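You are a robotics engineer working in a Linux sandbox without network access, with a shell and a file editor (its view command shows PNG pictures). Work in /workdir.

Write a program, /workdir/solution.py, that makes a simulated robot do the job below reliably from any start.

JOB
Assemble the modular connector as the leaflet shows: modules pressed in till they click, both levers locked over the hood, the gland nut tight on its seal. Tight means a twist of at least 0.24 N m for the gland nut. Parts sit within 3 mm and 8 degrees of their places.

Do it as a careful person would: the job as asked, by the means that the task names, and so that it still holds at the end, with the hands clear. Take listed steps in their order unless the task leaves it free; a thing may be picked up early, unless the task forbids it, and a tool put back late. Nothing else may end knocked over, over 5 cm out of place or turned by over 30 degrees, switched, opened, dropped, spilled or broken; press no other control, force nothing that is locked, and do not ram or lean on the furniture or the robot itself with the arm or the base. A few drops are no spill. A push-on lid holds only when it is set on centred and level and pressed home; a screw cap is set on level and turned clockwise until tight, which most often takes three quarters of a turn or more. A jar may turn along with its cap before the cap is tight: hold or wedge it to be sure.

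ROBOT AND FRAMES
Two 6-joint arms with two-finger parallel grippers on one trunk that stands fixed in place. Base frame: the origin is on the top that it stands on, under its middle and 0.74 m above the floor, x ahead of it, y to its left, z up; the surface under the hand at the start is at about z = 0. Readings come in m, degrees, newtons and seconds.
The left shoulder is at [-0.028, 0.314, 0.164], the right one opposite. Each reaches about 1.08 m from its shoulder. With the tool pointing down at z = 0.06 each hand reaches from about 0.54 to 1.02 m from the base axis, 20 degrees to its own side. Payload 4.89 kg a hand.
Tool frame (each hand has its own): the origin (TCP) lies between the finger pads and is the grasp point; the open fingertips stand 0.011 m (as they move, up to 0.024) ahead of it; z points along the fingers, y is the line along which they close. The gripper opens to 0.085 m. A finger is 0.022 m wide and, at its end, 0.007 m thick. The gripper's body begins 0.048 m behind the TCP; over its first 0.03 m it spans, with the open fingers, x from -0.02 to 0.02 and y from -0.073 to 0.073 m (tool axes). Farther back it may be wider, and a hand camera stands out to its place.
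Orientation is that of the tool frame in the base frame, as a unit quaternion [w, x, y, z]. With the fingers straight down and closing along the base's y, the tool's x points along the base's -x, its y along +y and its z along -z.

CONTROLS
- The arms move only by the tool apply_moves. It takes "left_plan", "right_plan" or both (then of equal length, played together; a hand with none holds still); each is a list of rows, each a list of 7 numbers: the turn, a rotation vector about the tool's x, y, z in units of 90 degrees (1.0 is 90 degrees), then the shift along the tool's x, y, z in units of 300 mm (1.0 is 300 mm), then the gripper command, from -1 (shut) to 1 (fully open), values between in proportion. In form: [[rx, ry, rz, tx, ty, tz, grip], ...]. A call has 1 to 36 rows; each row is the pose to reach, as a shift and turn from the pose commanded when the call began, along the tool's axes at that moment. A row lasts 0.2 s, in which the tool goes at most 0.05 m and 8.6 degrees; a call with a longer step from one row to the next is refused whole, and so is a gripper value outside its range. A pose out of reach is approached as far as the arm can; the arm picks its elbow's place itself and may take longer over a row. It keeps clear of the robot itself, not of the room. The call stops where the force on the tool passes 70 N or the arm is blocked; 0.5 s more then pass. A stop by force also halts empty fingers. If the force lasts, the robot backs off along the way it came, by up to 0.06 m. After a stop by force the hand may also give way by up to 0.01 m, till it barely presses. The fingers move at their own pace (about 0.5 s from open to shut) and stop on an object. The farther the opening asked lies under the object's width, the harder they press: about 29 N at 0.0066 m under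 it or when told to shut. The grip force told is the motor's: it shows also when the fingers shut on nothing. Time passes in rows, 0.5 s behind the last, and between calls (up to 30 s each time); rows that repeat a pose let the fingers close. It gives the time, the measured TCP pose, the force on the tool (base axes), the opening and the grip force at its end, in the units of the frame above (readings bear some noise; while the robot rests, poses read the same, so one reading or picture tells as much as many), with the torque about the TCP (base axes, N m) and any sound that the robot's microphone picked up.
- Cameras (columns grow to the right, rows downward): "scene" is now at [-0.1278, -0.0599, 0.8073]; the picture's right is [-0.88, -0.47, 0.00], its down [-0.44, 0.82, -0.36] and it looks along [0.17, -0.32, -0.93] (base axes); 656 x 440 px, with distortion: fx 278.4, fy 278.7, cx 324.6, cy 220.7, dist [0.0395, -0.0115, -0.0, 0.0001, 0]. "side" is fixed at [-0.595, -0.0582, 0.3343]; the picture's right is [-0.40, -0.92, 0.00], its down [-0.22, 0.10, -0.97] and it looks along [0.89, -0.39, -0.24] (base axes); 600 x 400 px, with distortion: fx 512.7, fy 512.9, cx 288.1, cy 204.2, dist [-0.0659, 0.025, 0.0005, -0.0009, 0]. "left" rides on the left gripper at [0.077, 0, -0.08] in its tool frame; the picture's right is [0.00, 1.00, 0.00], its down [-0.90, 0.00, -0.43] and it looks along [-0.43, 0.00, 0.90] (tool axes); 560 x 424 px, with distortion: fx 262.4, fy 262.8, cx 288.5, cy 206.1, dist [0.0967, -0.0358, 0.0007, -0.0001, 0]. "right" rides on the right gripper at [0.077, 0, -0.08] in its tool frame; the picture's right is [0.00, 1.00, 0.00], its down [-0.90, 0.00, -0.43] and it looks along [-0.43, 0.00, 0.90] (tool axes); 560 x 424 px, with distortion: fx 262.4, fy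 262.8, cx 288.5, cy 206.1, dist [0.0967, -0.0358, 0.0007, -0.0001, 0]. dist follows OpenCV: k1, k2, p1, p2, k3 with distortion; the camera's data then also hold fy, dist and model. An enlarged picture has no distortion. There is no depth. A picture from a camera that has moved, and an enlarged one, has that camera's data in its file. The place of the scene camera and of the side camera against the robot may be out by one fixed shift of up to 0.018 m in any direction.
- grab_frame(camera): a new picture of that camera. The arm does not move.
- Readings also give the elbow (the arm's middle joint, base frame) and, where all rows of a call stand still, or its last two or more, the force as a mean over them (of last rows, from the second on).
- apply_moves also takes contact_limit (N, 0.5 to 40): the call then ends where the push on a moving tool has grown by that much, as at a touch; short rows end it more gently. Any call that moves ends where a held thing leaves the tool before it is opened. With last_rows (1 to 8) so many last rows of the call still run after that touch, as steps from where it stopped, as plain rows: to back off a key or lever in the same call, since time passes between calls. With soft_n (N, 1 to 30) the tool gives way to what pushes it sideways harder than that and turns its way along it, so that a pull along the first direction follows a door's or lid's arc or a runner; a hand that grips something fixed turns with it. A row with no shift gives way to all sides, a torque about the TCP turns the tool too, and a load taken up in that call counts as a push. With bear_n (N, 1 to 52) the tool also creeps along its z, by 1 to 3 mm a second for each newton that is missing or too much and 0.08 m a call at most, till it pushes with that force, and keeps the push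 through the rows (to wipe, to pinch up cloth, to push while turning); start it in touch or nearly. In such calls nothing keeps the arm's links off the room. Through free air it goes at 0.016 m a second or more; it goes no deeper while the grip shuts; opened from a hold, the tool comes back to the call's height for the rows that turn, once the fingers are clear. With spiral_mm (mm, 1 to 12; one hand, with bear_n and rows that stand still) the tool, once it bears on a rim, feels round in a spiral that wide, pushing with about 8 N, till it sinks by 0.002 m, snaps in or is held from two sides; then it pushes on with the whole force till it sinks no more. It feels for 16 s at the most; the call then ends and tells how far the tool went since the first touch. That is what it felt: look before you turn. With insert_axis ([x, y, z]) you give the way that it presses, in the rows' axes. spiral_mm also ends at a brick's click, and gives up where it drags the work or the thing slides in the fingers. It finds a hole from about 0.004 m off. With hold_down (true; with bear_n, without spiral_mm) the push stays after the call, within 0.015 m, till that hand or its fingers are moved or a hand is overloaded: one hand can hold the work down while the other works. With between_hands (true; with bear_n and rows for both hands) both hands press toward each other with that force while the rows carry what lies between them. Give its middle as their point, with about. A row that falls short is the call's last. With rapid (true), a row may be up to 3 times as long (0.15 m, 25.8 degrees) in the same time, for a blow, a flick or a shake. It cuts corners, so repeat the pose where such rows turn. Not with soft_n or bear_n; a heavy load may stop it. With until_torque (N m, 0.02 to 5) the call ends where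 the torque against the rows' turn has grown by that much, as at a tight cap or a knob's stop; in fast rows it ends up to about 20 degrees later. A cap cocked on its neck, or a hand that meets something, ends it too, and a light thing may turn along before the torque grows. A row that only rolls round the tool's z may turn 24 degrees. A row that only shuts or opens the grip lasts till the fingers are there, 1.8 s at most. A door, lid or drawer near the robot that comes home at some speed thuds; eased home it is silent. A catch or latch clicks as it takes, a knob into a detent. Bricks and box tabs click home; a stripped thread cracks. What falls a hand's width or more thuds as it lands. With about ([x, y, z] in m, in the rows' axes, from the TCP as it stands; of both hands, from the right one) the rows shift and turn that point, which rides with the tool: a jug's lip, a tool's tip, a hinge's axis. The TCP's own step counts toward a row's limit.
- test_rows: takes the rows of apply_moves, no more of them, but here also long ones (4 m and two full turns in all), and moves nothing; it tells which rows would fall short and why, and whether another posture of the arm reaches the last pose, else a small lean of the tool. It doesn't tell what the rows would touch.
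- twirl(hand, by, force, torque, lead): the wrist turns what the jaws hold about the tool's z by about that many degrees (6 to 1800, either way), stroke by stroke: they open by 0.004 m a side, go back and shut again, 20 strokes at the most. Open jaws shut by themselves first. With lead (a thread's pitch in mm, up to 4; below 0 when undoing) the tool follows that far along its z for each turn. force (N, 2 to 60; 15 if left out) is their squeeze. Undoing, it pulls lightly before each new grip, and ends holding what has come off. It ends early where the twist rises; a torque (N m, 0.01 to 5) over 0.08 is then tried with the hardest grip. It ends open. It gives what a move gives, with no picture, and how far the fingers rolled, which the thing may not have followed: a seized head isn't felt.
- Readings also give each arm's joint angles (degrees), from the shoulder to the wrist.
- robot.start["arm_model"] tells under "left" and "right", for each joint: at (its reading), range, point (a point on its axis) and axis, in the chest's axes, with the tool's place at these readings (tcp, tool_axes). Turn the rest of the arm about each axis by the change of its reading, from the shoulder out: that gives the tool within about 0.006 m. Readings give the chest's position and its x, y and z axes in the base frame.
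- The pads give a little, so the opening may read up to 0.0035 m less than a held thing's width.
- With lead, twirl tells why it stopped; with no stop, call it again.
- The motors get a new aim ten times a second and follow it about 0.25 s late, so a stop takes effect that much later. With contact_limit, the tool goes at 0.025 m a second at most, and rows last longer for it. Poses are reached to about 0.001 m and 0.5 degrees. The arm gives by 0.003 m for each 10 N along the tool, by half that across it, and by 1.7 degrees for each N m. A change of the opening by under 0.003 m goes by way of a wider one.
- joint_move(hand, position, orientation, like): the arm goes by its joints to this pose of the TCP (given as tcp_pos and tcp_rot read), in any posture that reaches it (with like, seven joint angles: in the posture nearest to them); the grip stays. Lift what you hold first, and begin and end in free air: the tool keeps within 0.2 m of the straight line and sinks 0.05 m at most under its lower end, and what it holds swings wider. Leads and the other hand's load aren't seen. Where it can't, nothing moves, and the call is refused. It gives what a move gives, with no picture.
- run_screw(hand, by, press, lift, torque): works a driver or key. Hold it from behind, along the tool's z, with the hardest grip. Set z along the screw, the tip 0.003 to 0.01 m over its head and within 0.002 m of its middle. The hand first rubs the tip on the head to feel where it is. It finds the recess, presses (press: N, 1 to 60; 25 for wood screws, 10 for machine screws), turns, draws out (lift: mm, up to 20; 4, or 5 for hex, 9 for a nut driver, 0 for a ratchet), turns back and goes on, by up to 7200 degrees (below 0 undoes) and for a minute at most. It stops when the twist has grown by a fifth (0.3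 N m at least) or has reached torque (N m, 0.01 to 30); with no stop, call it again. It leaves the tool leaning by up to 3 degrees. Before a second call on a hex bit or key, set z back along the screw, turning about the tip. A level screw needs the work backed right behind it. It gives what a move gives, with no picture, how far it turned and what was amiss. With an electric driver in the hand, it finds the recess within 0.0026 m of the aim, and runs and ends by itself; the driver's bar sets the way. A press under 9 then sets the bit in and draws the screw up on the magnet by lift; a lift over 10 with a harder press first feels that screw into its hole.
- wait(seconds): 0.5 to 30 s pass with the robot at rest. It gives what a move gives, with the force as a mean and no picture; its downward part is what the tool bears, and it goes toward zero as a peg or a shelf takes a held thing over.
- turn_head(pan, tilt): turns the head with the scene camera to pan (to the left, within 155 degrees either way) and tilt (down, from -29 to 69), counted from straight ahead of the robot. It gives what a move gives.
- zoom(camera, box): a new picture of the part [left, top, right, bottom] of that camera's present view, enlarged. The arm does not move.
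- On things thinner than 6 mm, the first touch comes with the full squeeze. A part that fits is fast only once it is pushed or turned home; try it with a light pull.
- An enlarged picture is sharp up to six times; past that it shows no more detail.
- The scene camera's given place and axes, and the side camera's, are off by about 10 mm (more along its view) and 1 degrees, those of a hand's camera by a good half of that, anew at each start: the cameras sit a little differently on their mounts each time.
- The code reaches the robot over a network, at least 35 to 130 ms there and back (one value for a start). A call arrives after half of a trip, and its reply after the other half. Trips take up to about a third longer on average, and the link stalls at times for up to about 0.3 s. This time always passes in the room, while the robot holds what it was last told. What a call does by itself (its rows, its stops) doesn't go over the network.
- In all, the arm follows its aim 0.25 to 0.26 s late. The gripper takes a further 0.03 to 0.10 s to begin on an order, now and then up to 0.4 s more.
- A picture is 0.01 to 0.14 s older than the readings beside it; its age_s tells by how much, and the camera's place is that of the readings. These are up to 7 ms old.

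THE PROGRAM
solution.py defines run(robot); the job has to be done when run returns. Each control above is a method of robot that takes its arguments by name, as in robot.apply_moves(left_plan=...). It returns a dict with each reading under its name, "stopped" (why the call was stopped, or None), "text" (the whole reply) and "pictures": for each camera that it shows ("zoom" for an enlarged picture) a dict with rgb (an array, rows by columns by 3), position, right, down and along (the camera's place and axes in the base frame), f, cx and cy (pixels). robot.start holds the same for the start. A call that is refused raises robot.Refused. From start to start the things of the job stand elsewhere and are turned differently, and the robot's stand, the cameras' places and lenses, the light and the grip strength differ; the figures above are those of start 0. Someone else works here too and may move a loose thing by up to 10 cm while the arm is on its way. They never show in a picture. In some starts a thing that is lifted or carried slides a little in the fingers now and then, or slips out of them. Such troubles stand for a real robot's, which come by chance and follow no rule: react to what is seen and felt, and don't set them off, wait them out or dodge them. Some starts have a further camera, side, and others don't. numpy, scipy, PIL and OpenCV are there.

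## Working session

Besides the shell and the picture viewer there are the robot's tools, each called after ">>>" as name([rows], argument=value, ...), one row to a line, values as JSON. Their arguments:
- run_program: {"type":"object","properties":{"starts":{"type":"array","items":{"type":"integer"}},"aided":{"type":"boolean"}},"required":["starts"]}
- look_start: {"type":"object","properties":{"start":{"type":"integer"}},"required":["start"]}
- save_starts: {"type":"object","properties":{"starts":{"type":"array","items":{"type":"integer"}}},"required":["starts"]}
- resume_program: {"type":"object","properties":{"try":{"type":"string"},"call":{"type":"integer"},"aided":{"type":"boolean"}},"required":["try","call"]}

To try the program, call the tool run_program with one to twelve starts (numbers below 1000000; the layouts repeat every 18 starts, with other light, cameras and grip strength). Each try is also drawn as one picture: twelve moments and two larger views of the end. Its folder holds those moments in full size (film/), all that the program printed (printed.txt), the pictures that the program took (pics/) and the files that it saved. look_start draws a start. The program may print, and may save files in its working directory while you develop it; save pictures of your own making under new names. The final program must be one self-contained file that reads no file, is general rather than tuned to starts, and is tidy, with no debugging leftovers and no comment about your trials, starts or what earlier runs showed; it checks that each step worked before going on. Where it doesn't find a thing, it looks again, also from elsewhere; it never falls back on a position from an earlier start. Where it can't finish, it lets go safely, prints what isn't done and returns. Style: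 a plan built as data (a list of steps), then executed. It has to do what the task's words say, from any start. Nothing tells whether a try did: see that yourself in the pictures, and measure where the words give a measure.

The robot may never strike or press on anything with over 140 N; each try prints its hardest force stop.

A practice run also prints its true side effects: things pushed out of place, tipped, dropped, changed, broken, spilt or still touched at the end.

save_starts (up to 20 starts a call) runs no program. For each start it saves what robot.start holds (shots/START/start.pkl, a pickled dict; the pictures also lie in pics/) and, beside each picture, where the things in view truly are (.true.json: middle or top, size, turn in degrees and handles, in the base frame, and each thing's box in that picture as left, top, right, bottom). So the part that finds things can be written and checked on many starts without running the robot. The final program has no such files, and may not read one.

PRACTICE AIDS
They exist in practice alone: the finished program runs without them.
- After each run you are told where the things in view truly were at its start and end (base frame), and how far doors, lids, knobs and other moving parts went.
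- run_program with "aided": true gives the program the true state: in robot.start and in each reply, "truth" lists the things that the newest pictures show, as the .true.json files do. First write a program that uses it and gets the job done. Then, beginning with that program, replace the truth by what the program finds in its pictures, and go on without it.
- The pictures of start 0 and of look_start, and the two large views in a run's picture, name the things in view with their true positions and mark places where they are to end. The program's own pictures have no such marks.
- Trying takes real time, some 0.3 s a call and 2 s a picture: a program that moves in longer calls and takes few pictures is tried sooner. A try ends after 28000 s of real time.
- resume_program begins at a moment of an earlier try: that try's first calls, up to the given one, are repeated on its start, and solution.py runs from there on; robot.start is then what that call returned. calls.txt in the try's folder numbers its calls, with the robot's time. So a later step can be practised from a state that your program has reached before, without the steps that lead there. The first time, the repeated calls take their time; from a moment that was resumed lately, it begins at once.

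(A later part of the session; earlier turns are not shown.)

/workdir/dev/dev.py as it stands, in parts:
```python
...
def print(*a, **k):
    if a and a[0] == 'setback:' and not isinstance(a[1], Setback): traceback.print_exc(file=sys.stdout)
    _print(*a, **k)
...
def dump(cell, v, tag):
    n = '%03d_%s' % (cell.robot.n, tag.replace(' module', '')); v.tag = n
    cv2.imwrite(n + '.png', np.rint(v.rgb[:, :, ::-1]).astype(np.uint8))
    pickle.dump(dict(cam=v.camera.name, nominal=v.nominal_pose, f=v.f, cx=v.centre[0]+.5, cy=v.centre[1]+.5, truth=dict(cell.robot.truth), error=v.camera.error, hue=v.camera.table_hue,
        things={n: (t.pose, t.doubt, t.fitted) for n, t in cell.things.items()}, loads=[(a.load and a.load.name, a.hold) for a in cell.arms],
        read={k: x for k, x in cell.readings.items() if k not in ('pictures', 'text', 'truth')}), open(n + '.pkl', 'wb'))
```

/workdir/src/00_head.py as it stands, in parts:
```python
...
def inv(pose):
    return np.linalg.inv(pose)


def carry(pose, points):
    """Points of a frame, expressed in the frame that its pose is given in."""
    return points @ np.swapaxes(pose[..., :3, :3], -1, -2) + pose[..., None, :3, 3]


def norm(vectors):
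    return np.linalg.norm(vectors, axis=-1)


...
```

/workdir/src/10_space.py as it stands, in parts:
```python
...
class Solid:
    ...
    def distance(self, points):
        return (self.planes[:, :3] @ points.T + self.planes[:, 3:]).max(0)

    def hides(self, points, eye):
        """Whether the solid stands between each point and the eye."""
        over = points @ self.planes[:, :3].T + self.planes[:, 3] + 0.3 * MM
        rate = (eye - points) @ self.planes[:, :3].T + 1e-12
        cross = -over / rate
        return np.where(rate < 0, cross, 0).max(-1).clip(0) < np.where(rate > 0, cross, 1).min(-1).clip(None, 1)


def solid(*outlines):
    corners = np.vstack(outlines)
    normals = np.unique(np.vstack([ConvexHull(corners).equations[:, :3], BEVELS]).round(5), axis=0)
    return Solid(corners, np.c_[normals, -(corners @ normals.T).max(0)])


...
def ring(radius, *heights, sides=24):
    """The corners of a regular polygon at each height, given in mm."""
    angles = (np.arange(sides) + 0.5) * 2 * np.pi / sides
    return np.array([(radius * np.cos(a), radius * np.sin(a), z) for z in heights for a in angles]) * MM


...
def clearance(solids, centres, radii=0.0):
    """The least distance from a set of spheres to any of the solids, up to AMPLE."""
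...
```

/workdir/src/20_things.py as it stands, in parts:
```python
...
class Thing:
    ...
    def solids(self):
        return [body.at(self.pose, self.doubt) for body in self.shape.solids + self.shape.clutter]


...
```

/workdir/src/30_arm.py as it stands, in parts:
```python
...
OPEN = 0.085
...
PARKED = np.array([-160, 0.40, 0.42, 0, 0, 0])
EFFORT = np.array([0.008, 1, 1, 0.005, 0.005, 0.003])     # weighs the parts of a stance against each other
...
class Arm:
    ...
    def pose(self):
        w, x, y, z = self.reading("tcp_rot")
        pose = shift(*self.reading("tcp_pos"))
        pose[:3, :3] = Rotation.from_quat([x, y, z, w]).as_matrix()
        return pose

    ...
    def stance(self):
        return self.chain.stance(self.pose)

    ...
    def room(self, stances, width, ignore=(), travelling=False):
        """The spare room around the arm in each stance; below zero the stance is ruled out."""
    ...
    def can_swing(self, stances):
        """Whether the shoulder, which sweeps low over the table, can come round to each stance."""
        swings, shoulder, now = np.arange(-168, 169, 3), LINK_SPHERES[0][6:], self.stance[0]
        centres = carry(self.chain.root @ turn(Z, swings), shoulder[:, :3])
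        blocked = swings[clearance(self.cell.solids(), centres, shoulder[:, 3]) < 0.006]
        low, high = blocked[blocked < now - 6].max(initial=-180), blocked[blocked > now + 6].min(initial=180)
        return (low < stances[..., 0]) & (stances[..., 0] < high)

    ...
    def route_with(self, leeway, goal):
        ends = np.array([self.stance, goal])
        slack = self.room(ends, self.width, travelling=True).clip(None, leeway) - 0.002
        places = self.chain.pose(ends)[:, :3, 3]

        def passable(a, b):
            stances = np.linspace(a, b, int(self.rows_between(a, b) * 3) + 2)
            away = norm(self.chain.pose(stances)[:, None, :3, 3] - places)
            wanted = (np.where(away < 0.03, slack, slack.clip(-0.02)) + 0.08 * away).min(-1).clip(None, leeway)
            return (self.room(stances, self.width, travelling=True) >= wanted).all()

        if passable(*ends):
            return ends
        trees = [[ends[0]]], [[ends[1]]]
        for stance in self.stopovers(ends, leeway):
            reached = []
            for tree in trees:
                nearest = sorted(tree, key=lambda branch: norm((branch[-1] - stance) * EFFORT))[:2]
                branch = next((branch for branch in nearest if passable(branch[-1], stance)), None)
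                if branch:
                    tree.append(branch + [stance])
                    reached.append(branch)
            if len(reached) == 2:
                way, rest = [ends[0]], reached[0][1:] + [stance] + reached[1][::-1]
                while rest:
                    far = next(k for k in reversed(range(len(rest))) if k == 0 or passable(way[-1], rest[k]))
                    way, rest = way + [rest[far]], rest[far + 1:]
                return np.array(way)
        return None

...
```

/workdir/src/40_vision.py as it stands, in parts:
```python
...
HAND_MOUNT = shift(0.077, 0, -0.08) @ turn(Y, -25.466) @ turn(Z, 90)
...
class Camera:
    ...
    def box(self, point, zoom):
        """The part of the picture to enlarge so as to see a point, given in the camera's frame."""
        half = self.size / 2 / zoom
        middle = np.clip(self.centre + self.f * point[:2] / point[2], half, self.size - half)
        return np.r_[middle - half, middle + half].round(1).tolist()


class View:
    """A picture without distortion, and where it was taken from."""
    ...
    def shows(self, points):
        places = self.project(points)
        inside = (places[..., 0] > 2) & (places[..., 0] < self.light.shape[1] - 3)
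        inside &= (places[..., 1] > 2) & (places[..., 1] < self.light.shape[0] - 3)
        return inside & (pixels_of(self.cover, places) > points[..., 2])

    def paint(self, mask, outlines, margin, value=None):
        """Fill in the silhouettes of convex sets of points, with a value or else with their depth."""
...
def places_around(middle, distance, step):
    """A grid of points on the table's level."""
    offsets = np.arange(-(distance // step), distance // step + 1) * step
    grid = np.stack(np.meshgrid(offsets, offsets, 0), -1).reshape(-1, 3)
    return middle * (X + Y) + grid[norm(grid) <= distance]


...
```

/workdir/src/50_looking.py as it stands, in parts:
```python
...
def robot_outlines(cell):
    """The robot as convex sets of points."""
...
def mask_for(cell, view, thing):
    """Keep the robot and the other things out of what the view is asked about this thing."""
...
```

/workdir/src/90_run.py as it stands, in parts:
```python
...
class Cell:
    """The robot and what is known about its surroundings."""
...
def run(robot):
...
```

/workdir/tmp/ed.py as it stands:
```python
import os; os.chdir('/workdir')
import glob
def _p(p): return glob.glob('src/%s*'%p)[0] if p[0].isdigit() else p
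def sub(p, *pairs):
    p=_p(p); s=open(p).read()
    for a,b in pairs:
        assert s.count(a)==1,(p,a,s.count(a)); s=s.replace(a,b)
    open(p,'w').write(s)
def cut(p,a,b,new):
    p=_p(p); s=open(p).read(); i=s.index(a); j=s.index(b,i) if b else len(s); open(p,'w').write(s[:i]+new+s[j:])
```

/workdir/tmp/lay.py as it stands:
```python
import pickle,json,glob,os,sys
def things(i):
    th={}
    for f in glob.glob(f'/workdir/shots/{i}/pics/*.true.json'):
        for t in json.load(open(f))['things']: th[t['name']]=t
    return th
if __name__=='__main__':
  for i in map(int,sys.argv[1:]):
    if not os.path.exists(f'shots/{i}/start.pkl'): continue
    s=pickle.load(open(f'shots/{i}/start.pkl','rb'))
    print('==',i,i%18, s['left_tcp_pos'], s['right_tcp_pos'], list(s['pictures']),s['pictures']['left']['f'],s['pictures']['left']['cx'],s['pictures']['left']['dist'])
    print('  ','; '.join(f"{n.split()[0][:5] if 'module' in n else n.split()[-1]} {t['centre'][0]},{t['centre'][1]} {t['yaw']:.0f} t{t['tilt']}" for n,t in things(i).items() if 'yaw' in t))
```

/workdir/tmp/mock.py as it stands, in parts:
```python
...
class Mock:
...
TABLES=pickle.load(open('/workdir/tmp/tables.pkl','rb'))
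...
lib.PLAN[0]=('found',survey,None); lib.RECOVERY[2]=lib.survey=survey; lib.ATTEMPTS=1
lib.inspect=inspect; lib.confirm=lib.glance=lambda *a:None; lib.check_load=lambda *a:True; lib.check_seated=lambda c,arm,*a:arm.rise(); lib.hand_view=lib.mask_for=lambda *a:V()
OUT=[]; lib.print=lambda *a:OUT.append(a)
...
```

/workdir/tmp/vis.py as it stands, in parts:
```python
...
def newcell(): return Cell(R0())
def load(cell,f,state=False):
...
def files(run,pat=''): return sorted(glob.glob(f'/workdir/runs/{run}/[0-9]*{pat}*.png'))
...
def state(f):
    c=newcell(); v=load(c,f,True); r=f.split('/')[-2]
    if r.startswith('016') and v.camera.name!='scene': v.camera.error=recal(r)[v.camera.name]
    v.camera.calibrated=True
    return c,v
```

```bash
cd /workdir/tmp; cat lib.py | head -20; cat > s2.py <<'EOF'
import lib
real=dict(survey=lib.survey,mask_for=lib.mask_for)
from vis import *
import mock
from mock import Mock, layout, TABLES
lib.mask_for=real['mask_for']
def one(run):
    i=int(run.split('start')[1])%18
    c0,v0=state(files(run,'pick')[0]); poses={n:t.pose for n,t in c0.things.items()}
    m=Mock(i); c=Cell(m); m.cell=c; seen=[]
    for a in c.arms: a.camera.calibrated=True
    def scene_view(cell):
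        R=dict(cell.readings); v=load(cell,files(run,'scene')[0]); cell.readings.update(R); return v
    def sight(cell,view):
        for n,t in cell.things.items():
            if n!='seal': t.pose,t.doubt=poses[n],0.004
        mask_for(cell,view,cell.things['seal'])
        seen.append(view.shows(carry(inv(view.pose),P[:,None]+ring(8,0,21,sides=6))).mean(1)>0.8)
        if len(seen)>1: seen[-1]&=~cell.things['leaflet'].solids()[0].hides(P+0.01*Z,view.pose[:3,3])
    def hand_view(cell,arm,middle,radius):
        point=carry(inv(arm.pose@HAND_MOUNT),middle[None])[0]; cam=arm.camera
        zoom=np.clip(cam.size[1]/2/(cam.f*radius/point[2]),1,5); b=cam.box(point,zoom); cc=(cam.centre-b[:2])*zoom
        rgb=np.zeros((424,560,3),np.uint8)+np.uint8([150,140,130]); pic=dict(rgb=rgb,f=cam.f*zoom,cx=cc[0],cy=cc[1])
        v=View(cam,pic,arm.pose@HAND_MOUNT,robot_outlines(cell)); v.paint(v.taken,[T.corners*(X+Y)],0,1); rgb[v.taken>0]=[70,97,123]
        return View(cam,pic,arm.pose@HAND_MOUNT,robot_outlines(cell))
    T=solid(TABLES[i]); P=places_around(c0.housing.centre,0.5,0.01); P=P[T.distance(P)<-0.01]
    P=P[clearance(c0.solids()+c.feet,P[:,None]+0.003*Z)>0.01]
    lib.scene_view,lib.sight_things,lib.hand_view,lib.look_closer=scene_view,sight,hand_view,lambda c:None
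    try: real['survey'](c)
    except Setback as e: print(e)
    S=np.array(seen); first=np.where(S.any(0),S.argmax(0),99)
    print(run,len(S),'hidden',(first>0).sum(),'left after',[(k,int((first>k).sum())) for k in (3,6,10,14,24)],flush=True)
    im=np.zeros((400,400,3),np.uint8)
    for p,k in zip(P-c0.housing.centre,first): cv2.circle(im,(int(200-p[1]*400),int(200-p[0]*400)),2,(70,70,70) if k==0 else (0,255,0) if k<=6 else (0,255,255) if k<=14 else (255,150,0) if k<99 else (0,0,255),-1)
    cv2.putText(im,run,(4,16),0,0.5,(255,255,255)); return im
from multiprocessing import Pool
with Pool(2) as Q: ims=Q.map(one,['034_start%d'%k for k in range(212,224)])
cv2.imwrite('a.jpg',np.vstack([np.hstack(ims[k:k+4]) for k in range(0,12,4)]))
EOF
time OMP_NUM_THREADS=1 python3 s2.py
```

```text
import glob as _g, pickle, json, sys, os
for _f in sorted(_g.glob('/workdir/src/*.py')): exec(compile(open(_f).read(),_f,'exec'))
def rpose(r,h):
    qq=r[h+'_tcp_rot']; M=shift(*r[h+'_tcp_pos']); M[:3,:3]=Rotation.from_quat(list(qq[1:])+list(qq[:1])).as_matrix(); return M
START0=pickle.load(open('/workdir/shots/0/start.pkl','rb'))
CH={h:Chain(START0['arm_model'][h],START0['chest position']) for h in('left','right')}
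def grid(out,ims,cols):
    H,W=ims[0].shape[:2]; ims=[cv2.resize(i,(W,H),interpolation=cv2.INTER_AREA) for i in ims]
    while len(ims)%cols: ims.append(ims[0]*0)
    cv2.imwrite('/workdir/tmp/'+out+'.jpg',np.vstack([np.hstack(ims[i:i+cols]) for i in range(0,len(ims),cols)]),[1,90])
not found: seal
034_start212 25 hidden 876 left after [(3, 292), (6, 69), (10, 41), (14, 37), (24, 14)]
the left arm has no free way
034_start216 22 hidden 853 left after [(3, 363), (6, 165), (10, 32), (14, 30), (24, 22)]
the left arm has no free way
034_start217 17 hidden 763 left after [(3, 413), (6, 100), (10, 60), (14, 55), (24, 54)]
not found: seal
034_start218 25 hidden 715 left after [(3, 281), (6, 111), (10, 53), (14, 40), (24, 20)]
not found: seal
034_start213 25 hidden 742 left after [(3, 230), (6, 130), (10, 63), (14, 30), (24, 19)]
not found: seal
034_start220 25 hidden 628 left after [(3, 429), (6, 70), (10, 54), (14, 54), (24, 38)]
not found: seal
034_start219 25 hidden 688 left after [(3, 208), (6, 95), (10, 58), (14, 27), (24, 25)]
Still running in the background as job /tmp/bash_jobs.1000/0ce89dd09234 (pid 10672).
```

View /workdir/tmp/a.jpg

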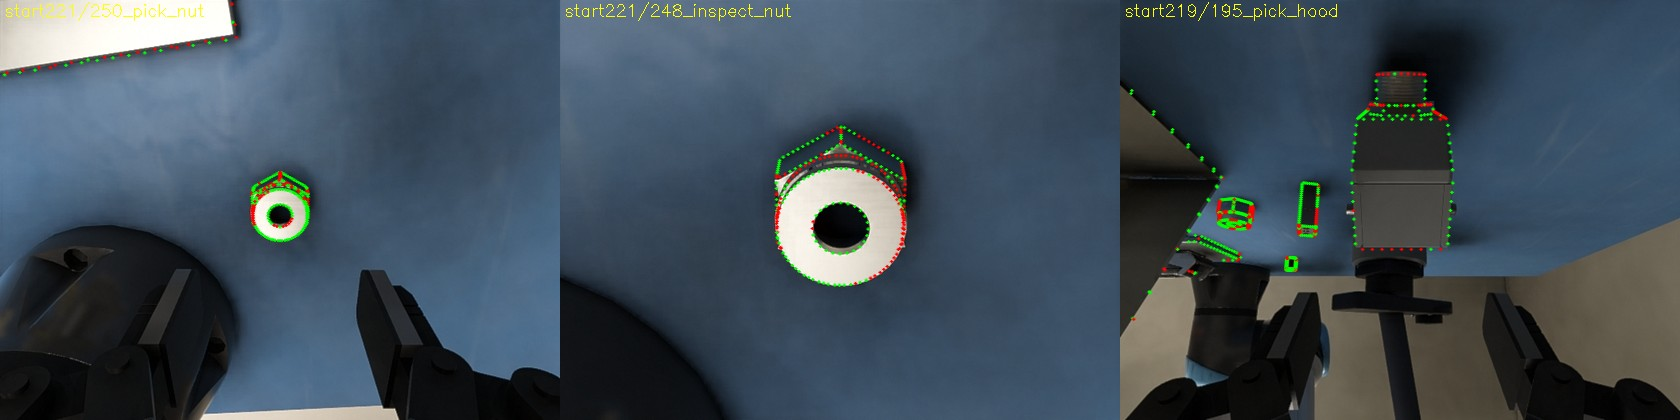

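```bash
cd /workdir/tmp; cat /tmp/bash_jobs.1000/0ce89dd09234/stdout | tail -8; kill -- -$(cat /tmp/bash_jobs.1000/0ce89dd09234/pid); python3 - <<'EOF'
s=open('s2.py').read()
s=s.split('from multiprocessing')[0].replace("    except Setback as e: print(e)\n","""    except Setback as e:
        print(e)
        if 'free way' in str(e):
            c.robot=None; pickle.dump((c.readings,[(a.trail,a.aim) for a in c.arms],poses),open(f'stuck_{run}.pkl','wb'))
""").replace("return im","cv2.imwrite(f'cov_{run}.png',im)")
s+="for r in sys.argv[1:]: one(r)\n"
open('s2.py','w').write(s)
EOF
(OMP_NUM_THREADS=1 timeout 400 python3 s2.py 034_start216 034_start220 &  OMP_NUM_THREADS=1 timeout 400 python3 -m cProfile -o prof.out s2.py 034_start217 034_start213; wait); python3 -c "
import pstats; pstats.Stats('prof.out').sort_stats('cumtime').print_stats(14)" | tail -18 | cut -c1-130; ls cov_*
```

```text
not found: seal
034_start218 25 hidden 715 left after [(3, 281), (6, 111), (10, 53), (14, 40), (24, 20)]
not found: seal
034_start213 25 hidden 742 left after [(3, 230), (6, 130), (10, 63), (14, 30), (24, 19)]
not found: seal
034_start220 25 hidden 628 left after [(3, 429), (6, 70), (10, 54), (14, 54), (24, 38)]
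not found: seal
034_start219 25 hidden 688 left after [(3, 208), (6, 95), (10, 58), (14, 27), (24, 25)]
the left arm has no free way
034_start217 17 hidden 763 left after [(3, 413), (6, 100), (10, 60), (14, 55), (24, 54)]
the left arm has no free way
034_start216 22 hidden 853 left after [(3, 363), (6, 165), (10, 32), (14, 30), (24, 22)]
not found: seal
034_start220 25 hidden 628 left after [(3, 429), (6, 70), (10, 54), (14, 54), (24, 38)]
not found: seal
034_start213 25 hidden 742 left after [(3, 230), (6, 130), (10, 63), (14, 30), (24, 19)]

   ncalls  tottime  percall  cumtime  percall filename:lineno(function)
    397/1    0.005    0.000  334.953  334.953 {built-in method builtins.exec}
        1    0.000    0.000  334.953  334.953 s2.py:1(<module>)
        2    0.008    0.004  334.346  167.173 s2.py:7(one)
        2    0.024    0.012  334.196  167.098 /workdir/src/55_finding.py:131(survey)
       42    0.115    0.003  328.092    7.812 /workdir/src/55_finding.py:94(look_elsewhere)
       52    0.003    0.000  327.189    6.292 /workdir/src/50_looking.py:90(look_at)
133807/628    0.096    0.000  323.239    0.515 {built-in method builtins.next}
      178    0.001    0.000  323.238    1.816 /workdir/src/30_arm.py:126(route)
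      285    0.001    0.000  323.237    1.134 /workdir/src/30_arm.py:129(<genexpr>)
      500    0.008    0.000  323.237    0.646 /workdir/src/30_arm.py:128(<genexpr>)
      322    0.204    0.001  322.583    1.002 /workdir/src/30_arm.py:131(route_with)
    49690    1.585    0.000  314.566    0.006 /workdir/src/30_arm.py:136(passable)
    48561    0.142    0.000  310.164    0.006 /workdir/src/30_arm.py:149(<genexpr>)
      111    0.001    0.000  303.492    2.734 /workdir/src/30_arm.py:177(can_travel)


cov_034_start213.png
cov_034_start216.png
cov_034_start217.png
cov_034_start220.png
```

```bash
cd /workdir/tmp; cat > s3.py <<'EOF'
from vis import *
for r in ('034_start216','034_start217'):
    R,A,poses=pickle.load(open(f'stuck_{r}.pkl','rb')); c=newcell(); c.readings.update(R)
    for n,t in c.things.items():
        if n!='seal': t.pose,t.doubt=poses[n],0.004
    for a,(tr,aim) in zip(c.arms,A):
        a.trail,a.aim=tr,aim; print(r,a.name,a.stance,a.room(a.stance[None],OPEN,travelling=True),'can swing',a.can_swing(PARKED))
        W=tr+[a.stance]
        for p,q in zip(W,W[1:]): print('    ',p,a.room(np.linspace(p,q,60),OPEN,travelling=True).min()*1e3)
cv2.imwrite('a.jpg',np.hstack([cv2.imread(f) for f in sorted(glob.glob('cov_*.png'))]))
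EOF
python3 s3.py
```

```text
034_start216 left [ 134.04    0.42    0.24   -0.2    -0.42 -115.96] [0.04] can swing True
     [-160.      0.4     0.42   -0.      0.     -0.  ] 40.58051683534459
     [ 55.16   0.78   0.39   1.72  19.46 -95.14] 43.0
     [ 55.16   0.78   0.34   1.72  19.46 -95.14] 43.0
     [ 55.16   0.65   0.5    0.     0.   -95.14] 12.293601804816513
     [  21.47    0.49    0.29   -0.29   -0.36 -128.53] 43.0
     [  21.47    0.49    0.24   -0.29   -0.36 -128.53] 14.560561164603282
     [  32.05    0.5     0.39   -5.12    3.2  -132.13] 5.525526221957546
     [  57.67    0.5     0.33  -14.75   -5.02 -117.18] 7.830859088046475
     [  72.75    0.31    0.25   13.46    3.61 -106.4 ] 15.028562131580353
     [ 142.55    0.35    0.33   27.1   -19.67 -141.72] 43.0
034_start216 right [-160.      0.4     0.42   -0.      0.      0.  ] [0.04] can swing True
034_start217 left [125.2    0.49   0.24   0.42  -0.2  -24.8 ] [0.04] can swing True
     [-160.      0.4     0.42   -0.      0.     -0.  ] 42.800000000000004
     [-25.37   0.81   0.24   0.38  -0.27 -35.37] 42.800000000000004
     [-24.88   0.29   0.41   0.04   0.46  85.12] 42.800000000000004
     [-7.83  0.24  0.48 -0.66  7.45 30.67] 5.577281352626947
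     [123.66   0.36   0.36   9.74  -2.77  29.66] 43.0
034_start217 right [-159.95    0.4     0.42   -0.      0.      0.05] [0.04] can swing True
```

View /workdir/tmp/a.jpg

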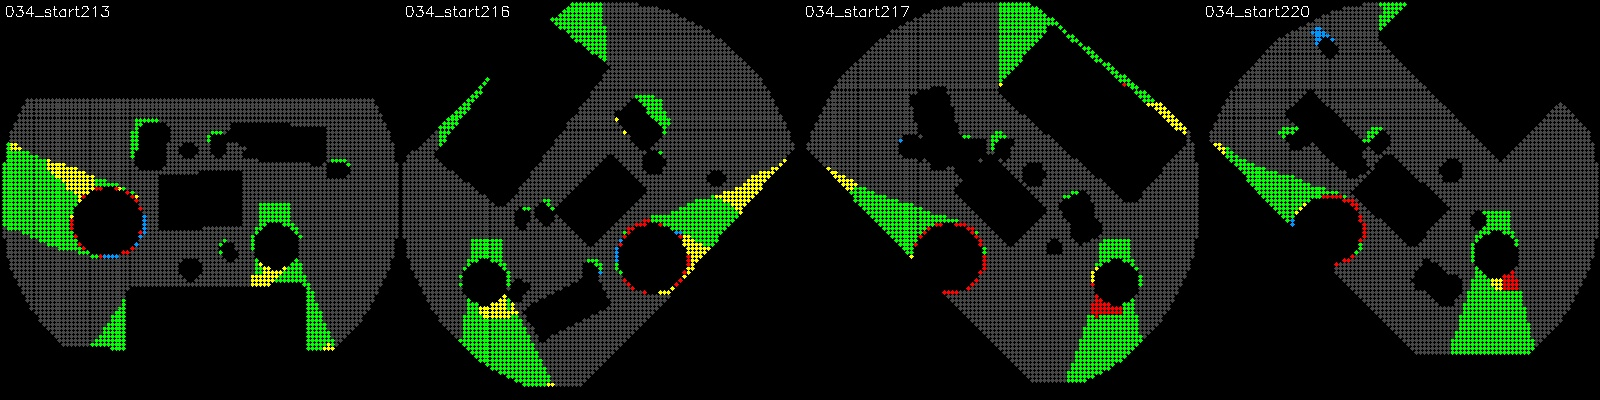

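```bash
cd /workdir/tmp; cat > e.py <<'EOF'
from ed import *
sub('30',('''sorted(tree, key=lambda branch: norm((branch[-1] - stance) * EFFORT))[:2]
                branch = next((branch for branch in nearest if''','''sorted(tree[:-1], key=lambda branch: norm((branch[-1] - stance) * EFFORT))[:2]
                branch = next((branch for branch in nearest + tree[-1:] if'''))
EOF
python3 e.py; sed -i 's/^        W=tr.*/        print(a.route(PARKED)); W=[]/' s3.py; python3 s3.py; (OMP_NUM_THREADS=1 timeout 540 python3 fz.py $(seq 1 2 99) > f1.txt 2>&1 & OMP_NUM_THREADS=1 timeout 540 python3 fz.py $(seq 0 2 99) > f2.txt 2>&1; wait); cat f1.txt f2.txt | wc -l; cat f1.txt f2.txt | grep -v " ok "; grep hood f1.txt
```

```text
034_start216 left [ 134.04    0.42    0.24   -0.2    -0.42 -115.96] [0.04] can swing True
[[ 134.04    0.42    0.24   -0.2    -0.42 -115.96]
 [ 142.55    0.35    0.33   27.1   -19.67 -141.72]
 [  72.75    0.31    0.25   13.46    3.61 -106.4 ]
 [-160.      0.4     0.42    0.      0.      0.  ]]
034_start216 right [-160.      0.4     0.42   -0.      0.      0.  ] [0.04] can swing True
[[-160.      0.4     0.42   -0.      0.      0.  ]
 [-160.      0.4     0.42    0.      0.      0.  ]]
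034_start217 left [125.2    0.49   0.24   0.42  -0.2  -24.8 ] [0.04] can swing True
[[ 125.2     0.49    0.24    0.42   -0.2   -24.8 ]
 [ 123.66    0.36    0.36    9.74   -2.77   29.66]
 [  -7.83    0.24    0.48   -0.66    7.45   30.67]
 [-160.      0.4     0.42    0.      0.      0.  ]]
034_start217 right [-159.95    0.4     0.42   -0.      0.      0.05] [0.04] can swing True
[[-159.95    0.4     0.42   -0.      0.      0.05]
 [-160.      0.4     0.42    0.      0.      0.  ]]
79
9 7 hood 3 board 48 the hood could not be brought within reach r:hood@1 r:hood@11 r:hood@11 r:hood@11 r:hood@11 r:hood@11 2s
15 16 nut 2 blue  50 the nut could not be brought within reach r:nut@40 r:nut@30 r:nut@30 r:nut@30 r:nut@30 r:nut@30 108s
41 11 hood 3 housi 6 the hood could not be brought within reach l:hood@1 l:hood@9 l:hood@9 l:hood@9 l:hood@9 l:hood@9 3s
43 9 nut 2 housi 6 there is no way to move the nut  0s
53 13 hood 1 feet 4 there is no way to move the hood  0s
58 9 seal 1 feet 38 the seal could not be brought within reach r:seal@50 r:seal@40 r:seal@40 r:seal@40 r:seal@40 r:seal@40 18s
1 8 hood 2 blue  50 ok  0s
5 12 hood 3 blue  50 ok r:hood@49 8s
9 7 hood 3 board 48 the hood could not be brought within reach r:hood@1 r:hood@11 r:hood@11 r:hood@11 r:hood@11 r:hood@11 2s
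13 16 hood 3 leafl 24 ok l:hood@11 l:hood@59 3s
17 13 hood 3 nut 26 ok l:hood@59 3s
21 5 hood 3 nut 10 ok l:hood@11 l:hood@59 3s
25 9 hood 1 feet 11 ok r:hood@61 3s
29 16 hood 1 leafl 1 ok l:hood@11 l:hood@41 4s
33 15 hood 2 blue  50 ok r:hood@15 5s
37 2 hood 3 blue  50 ok r:hood@49 1s
41 11 hood 3 housi 6 the hood could not be brought within reach l:hood@1 l:hood@9 l:hood@9 l:hood@9 l:hood@9 l:hood@9 3s
45 16 hood 2 board 19 ok  0s
49 0 hood 2 nut 1 ok r:hood@15 1s
53 13 hood 1 feet 4 there is no way to move the hood  0s
57 1 hood 3 seal 1 ok l:hood@59 12s
61 7 hood 2 blue  50 ok r:hood@15 1s
65 3 hood 1 feet 46 ok l:hood@11 r:hood@41 2s
69 0 hood 2 blue  50 ok  0s
73 14 hood 2 blue  50 ok r:hood@5 1s
77 1 hood 3 housi 38 ok r:hood@59 7s
81 1 hood 2 housi 20 ok l:hood@15 1s
85 12 hood 1 housi 29 ok l:hood@41 1s
89 15 hood 2 seal 44 ok  3s
```

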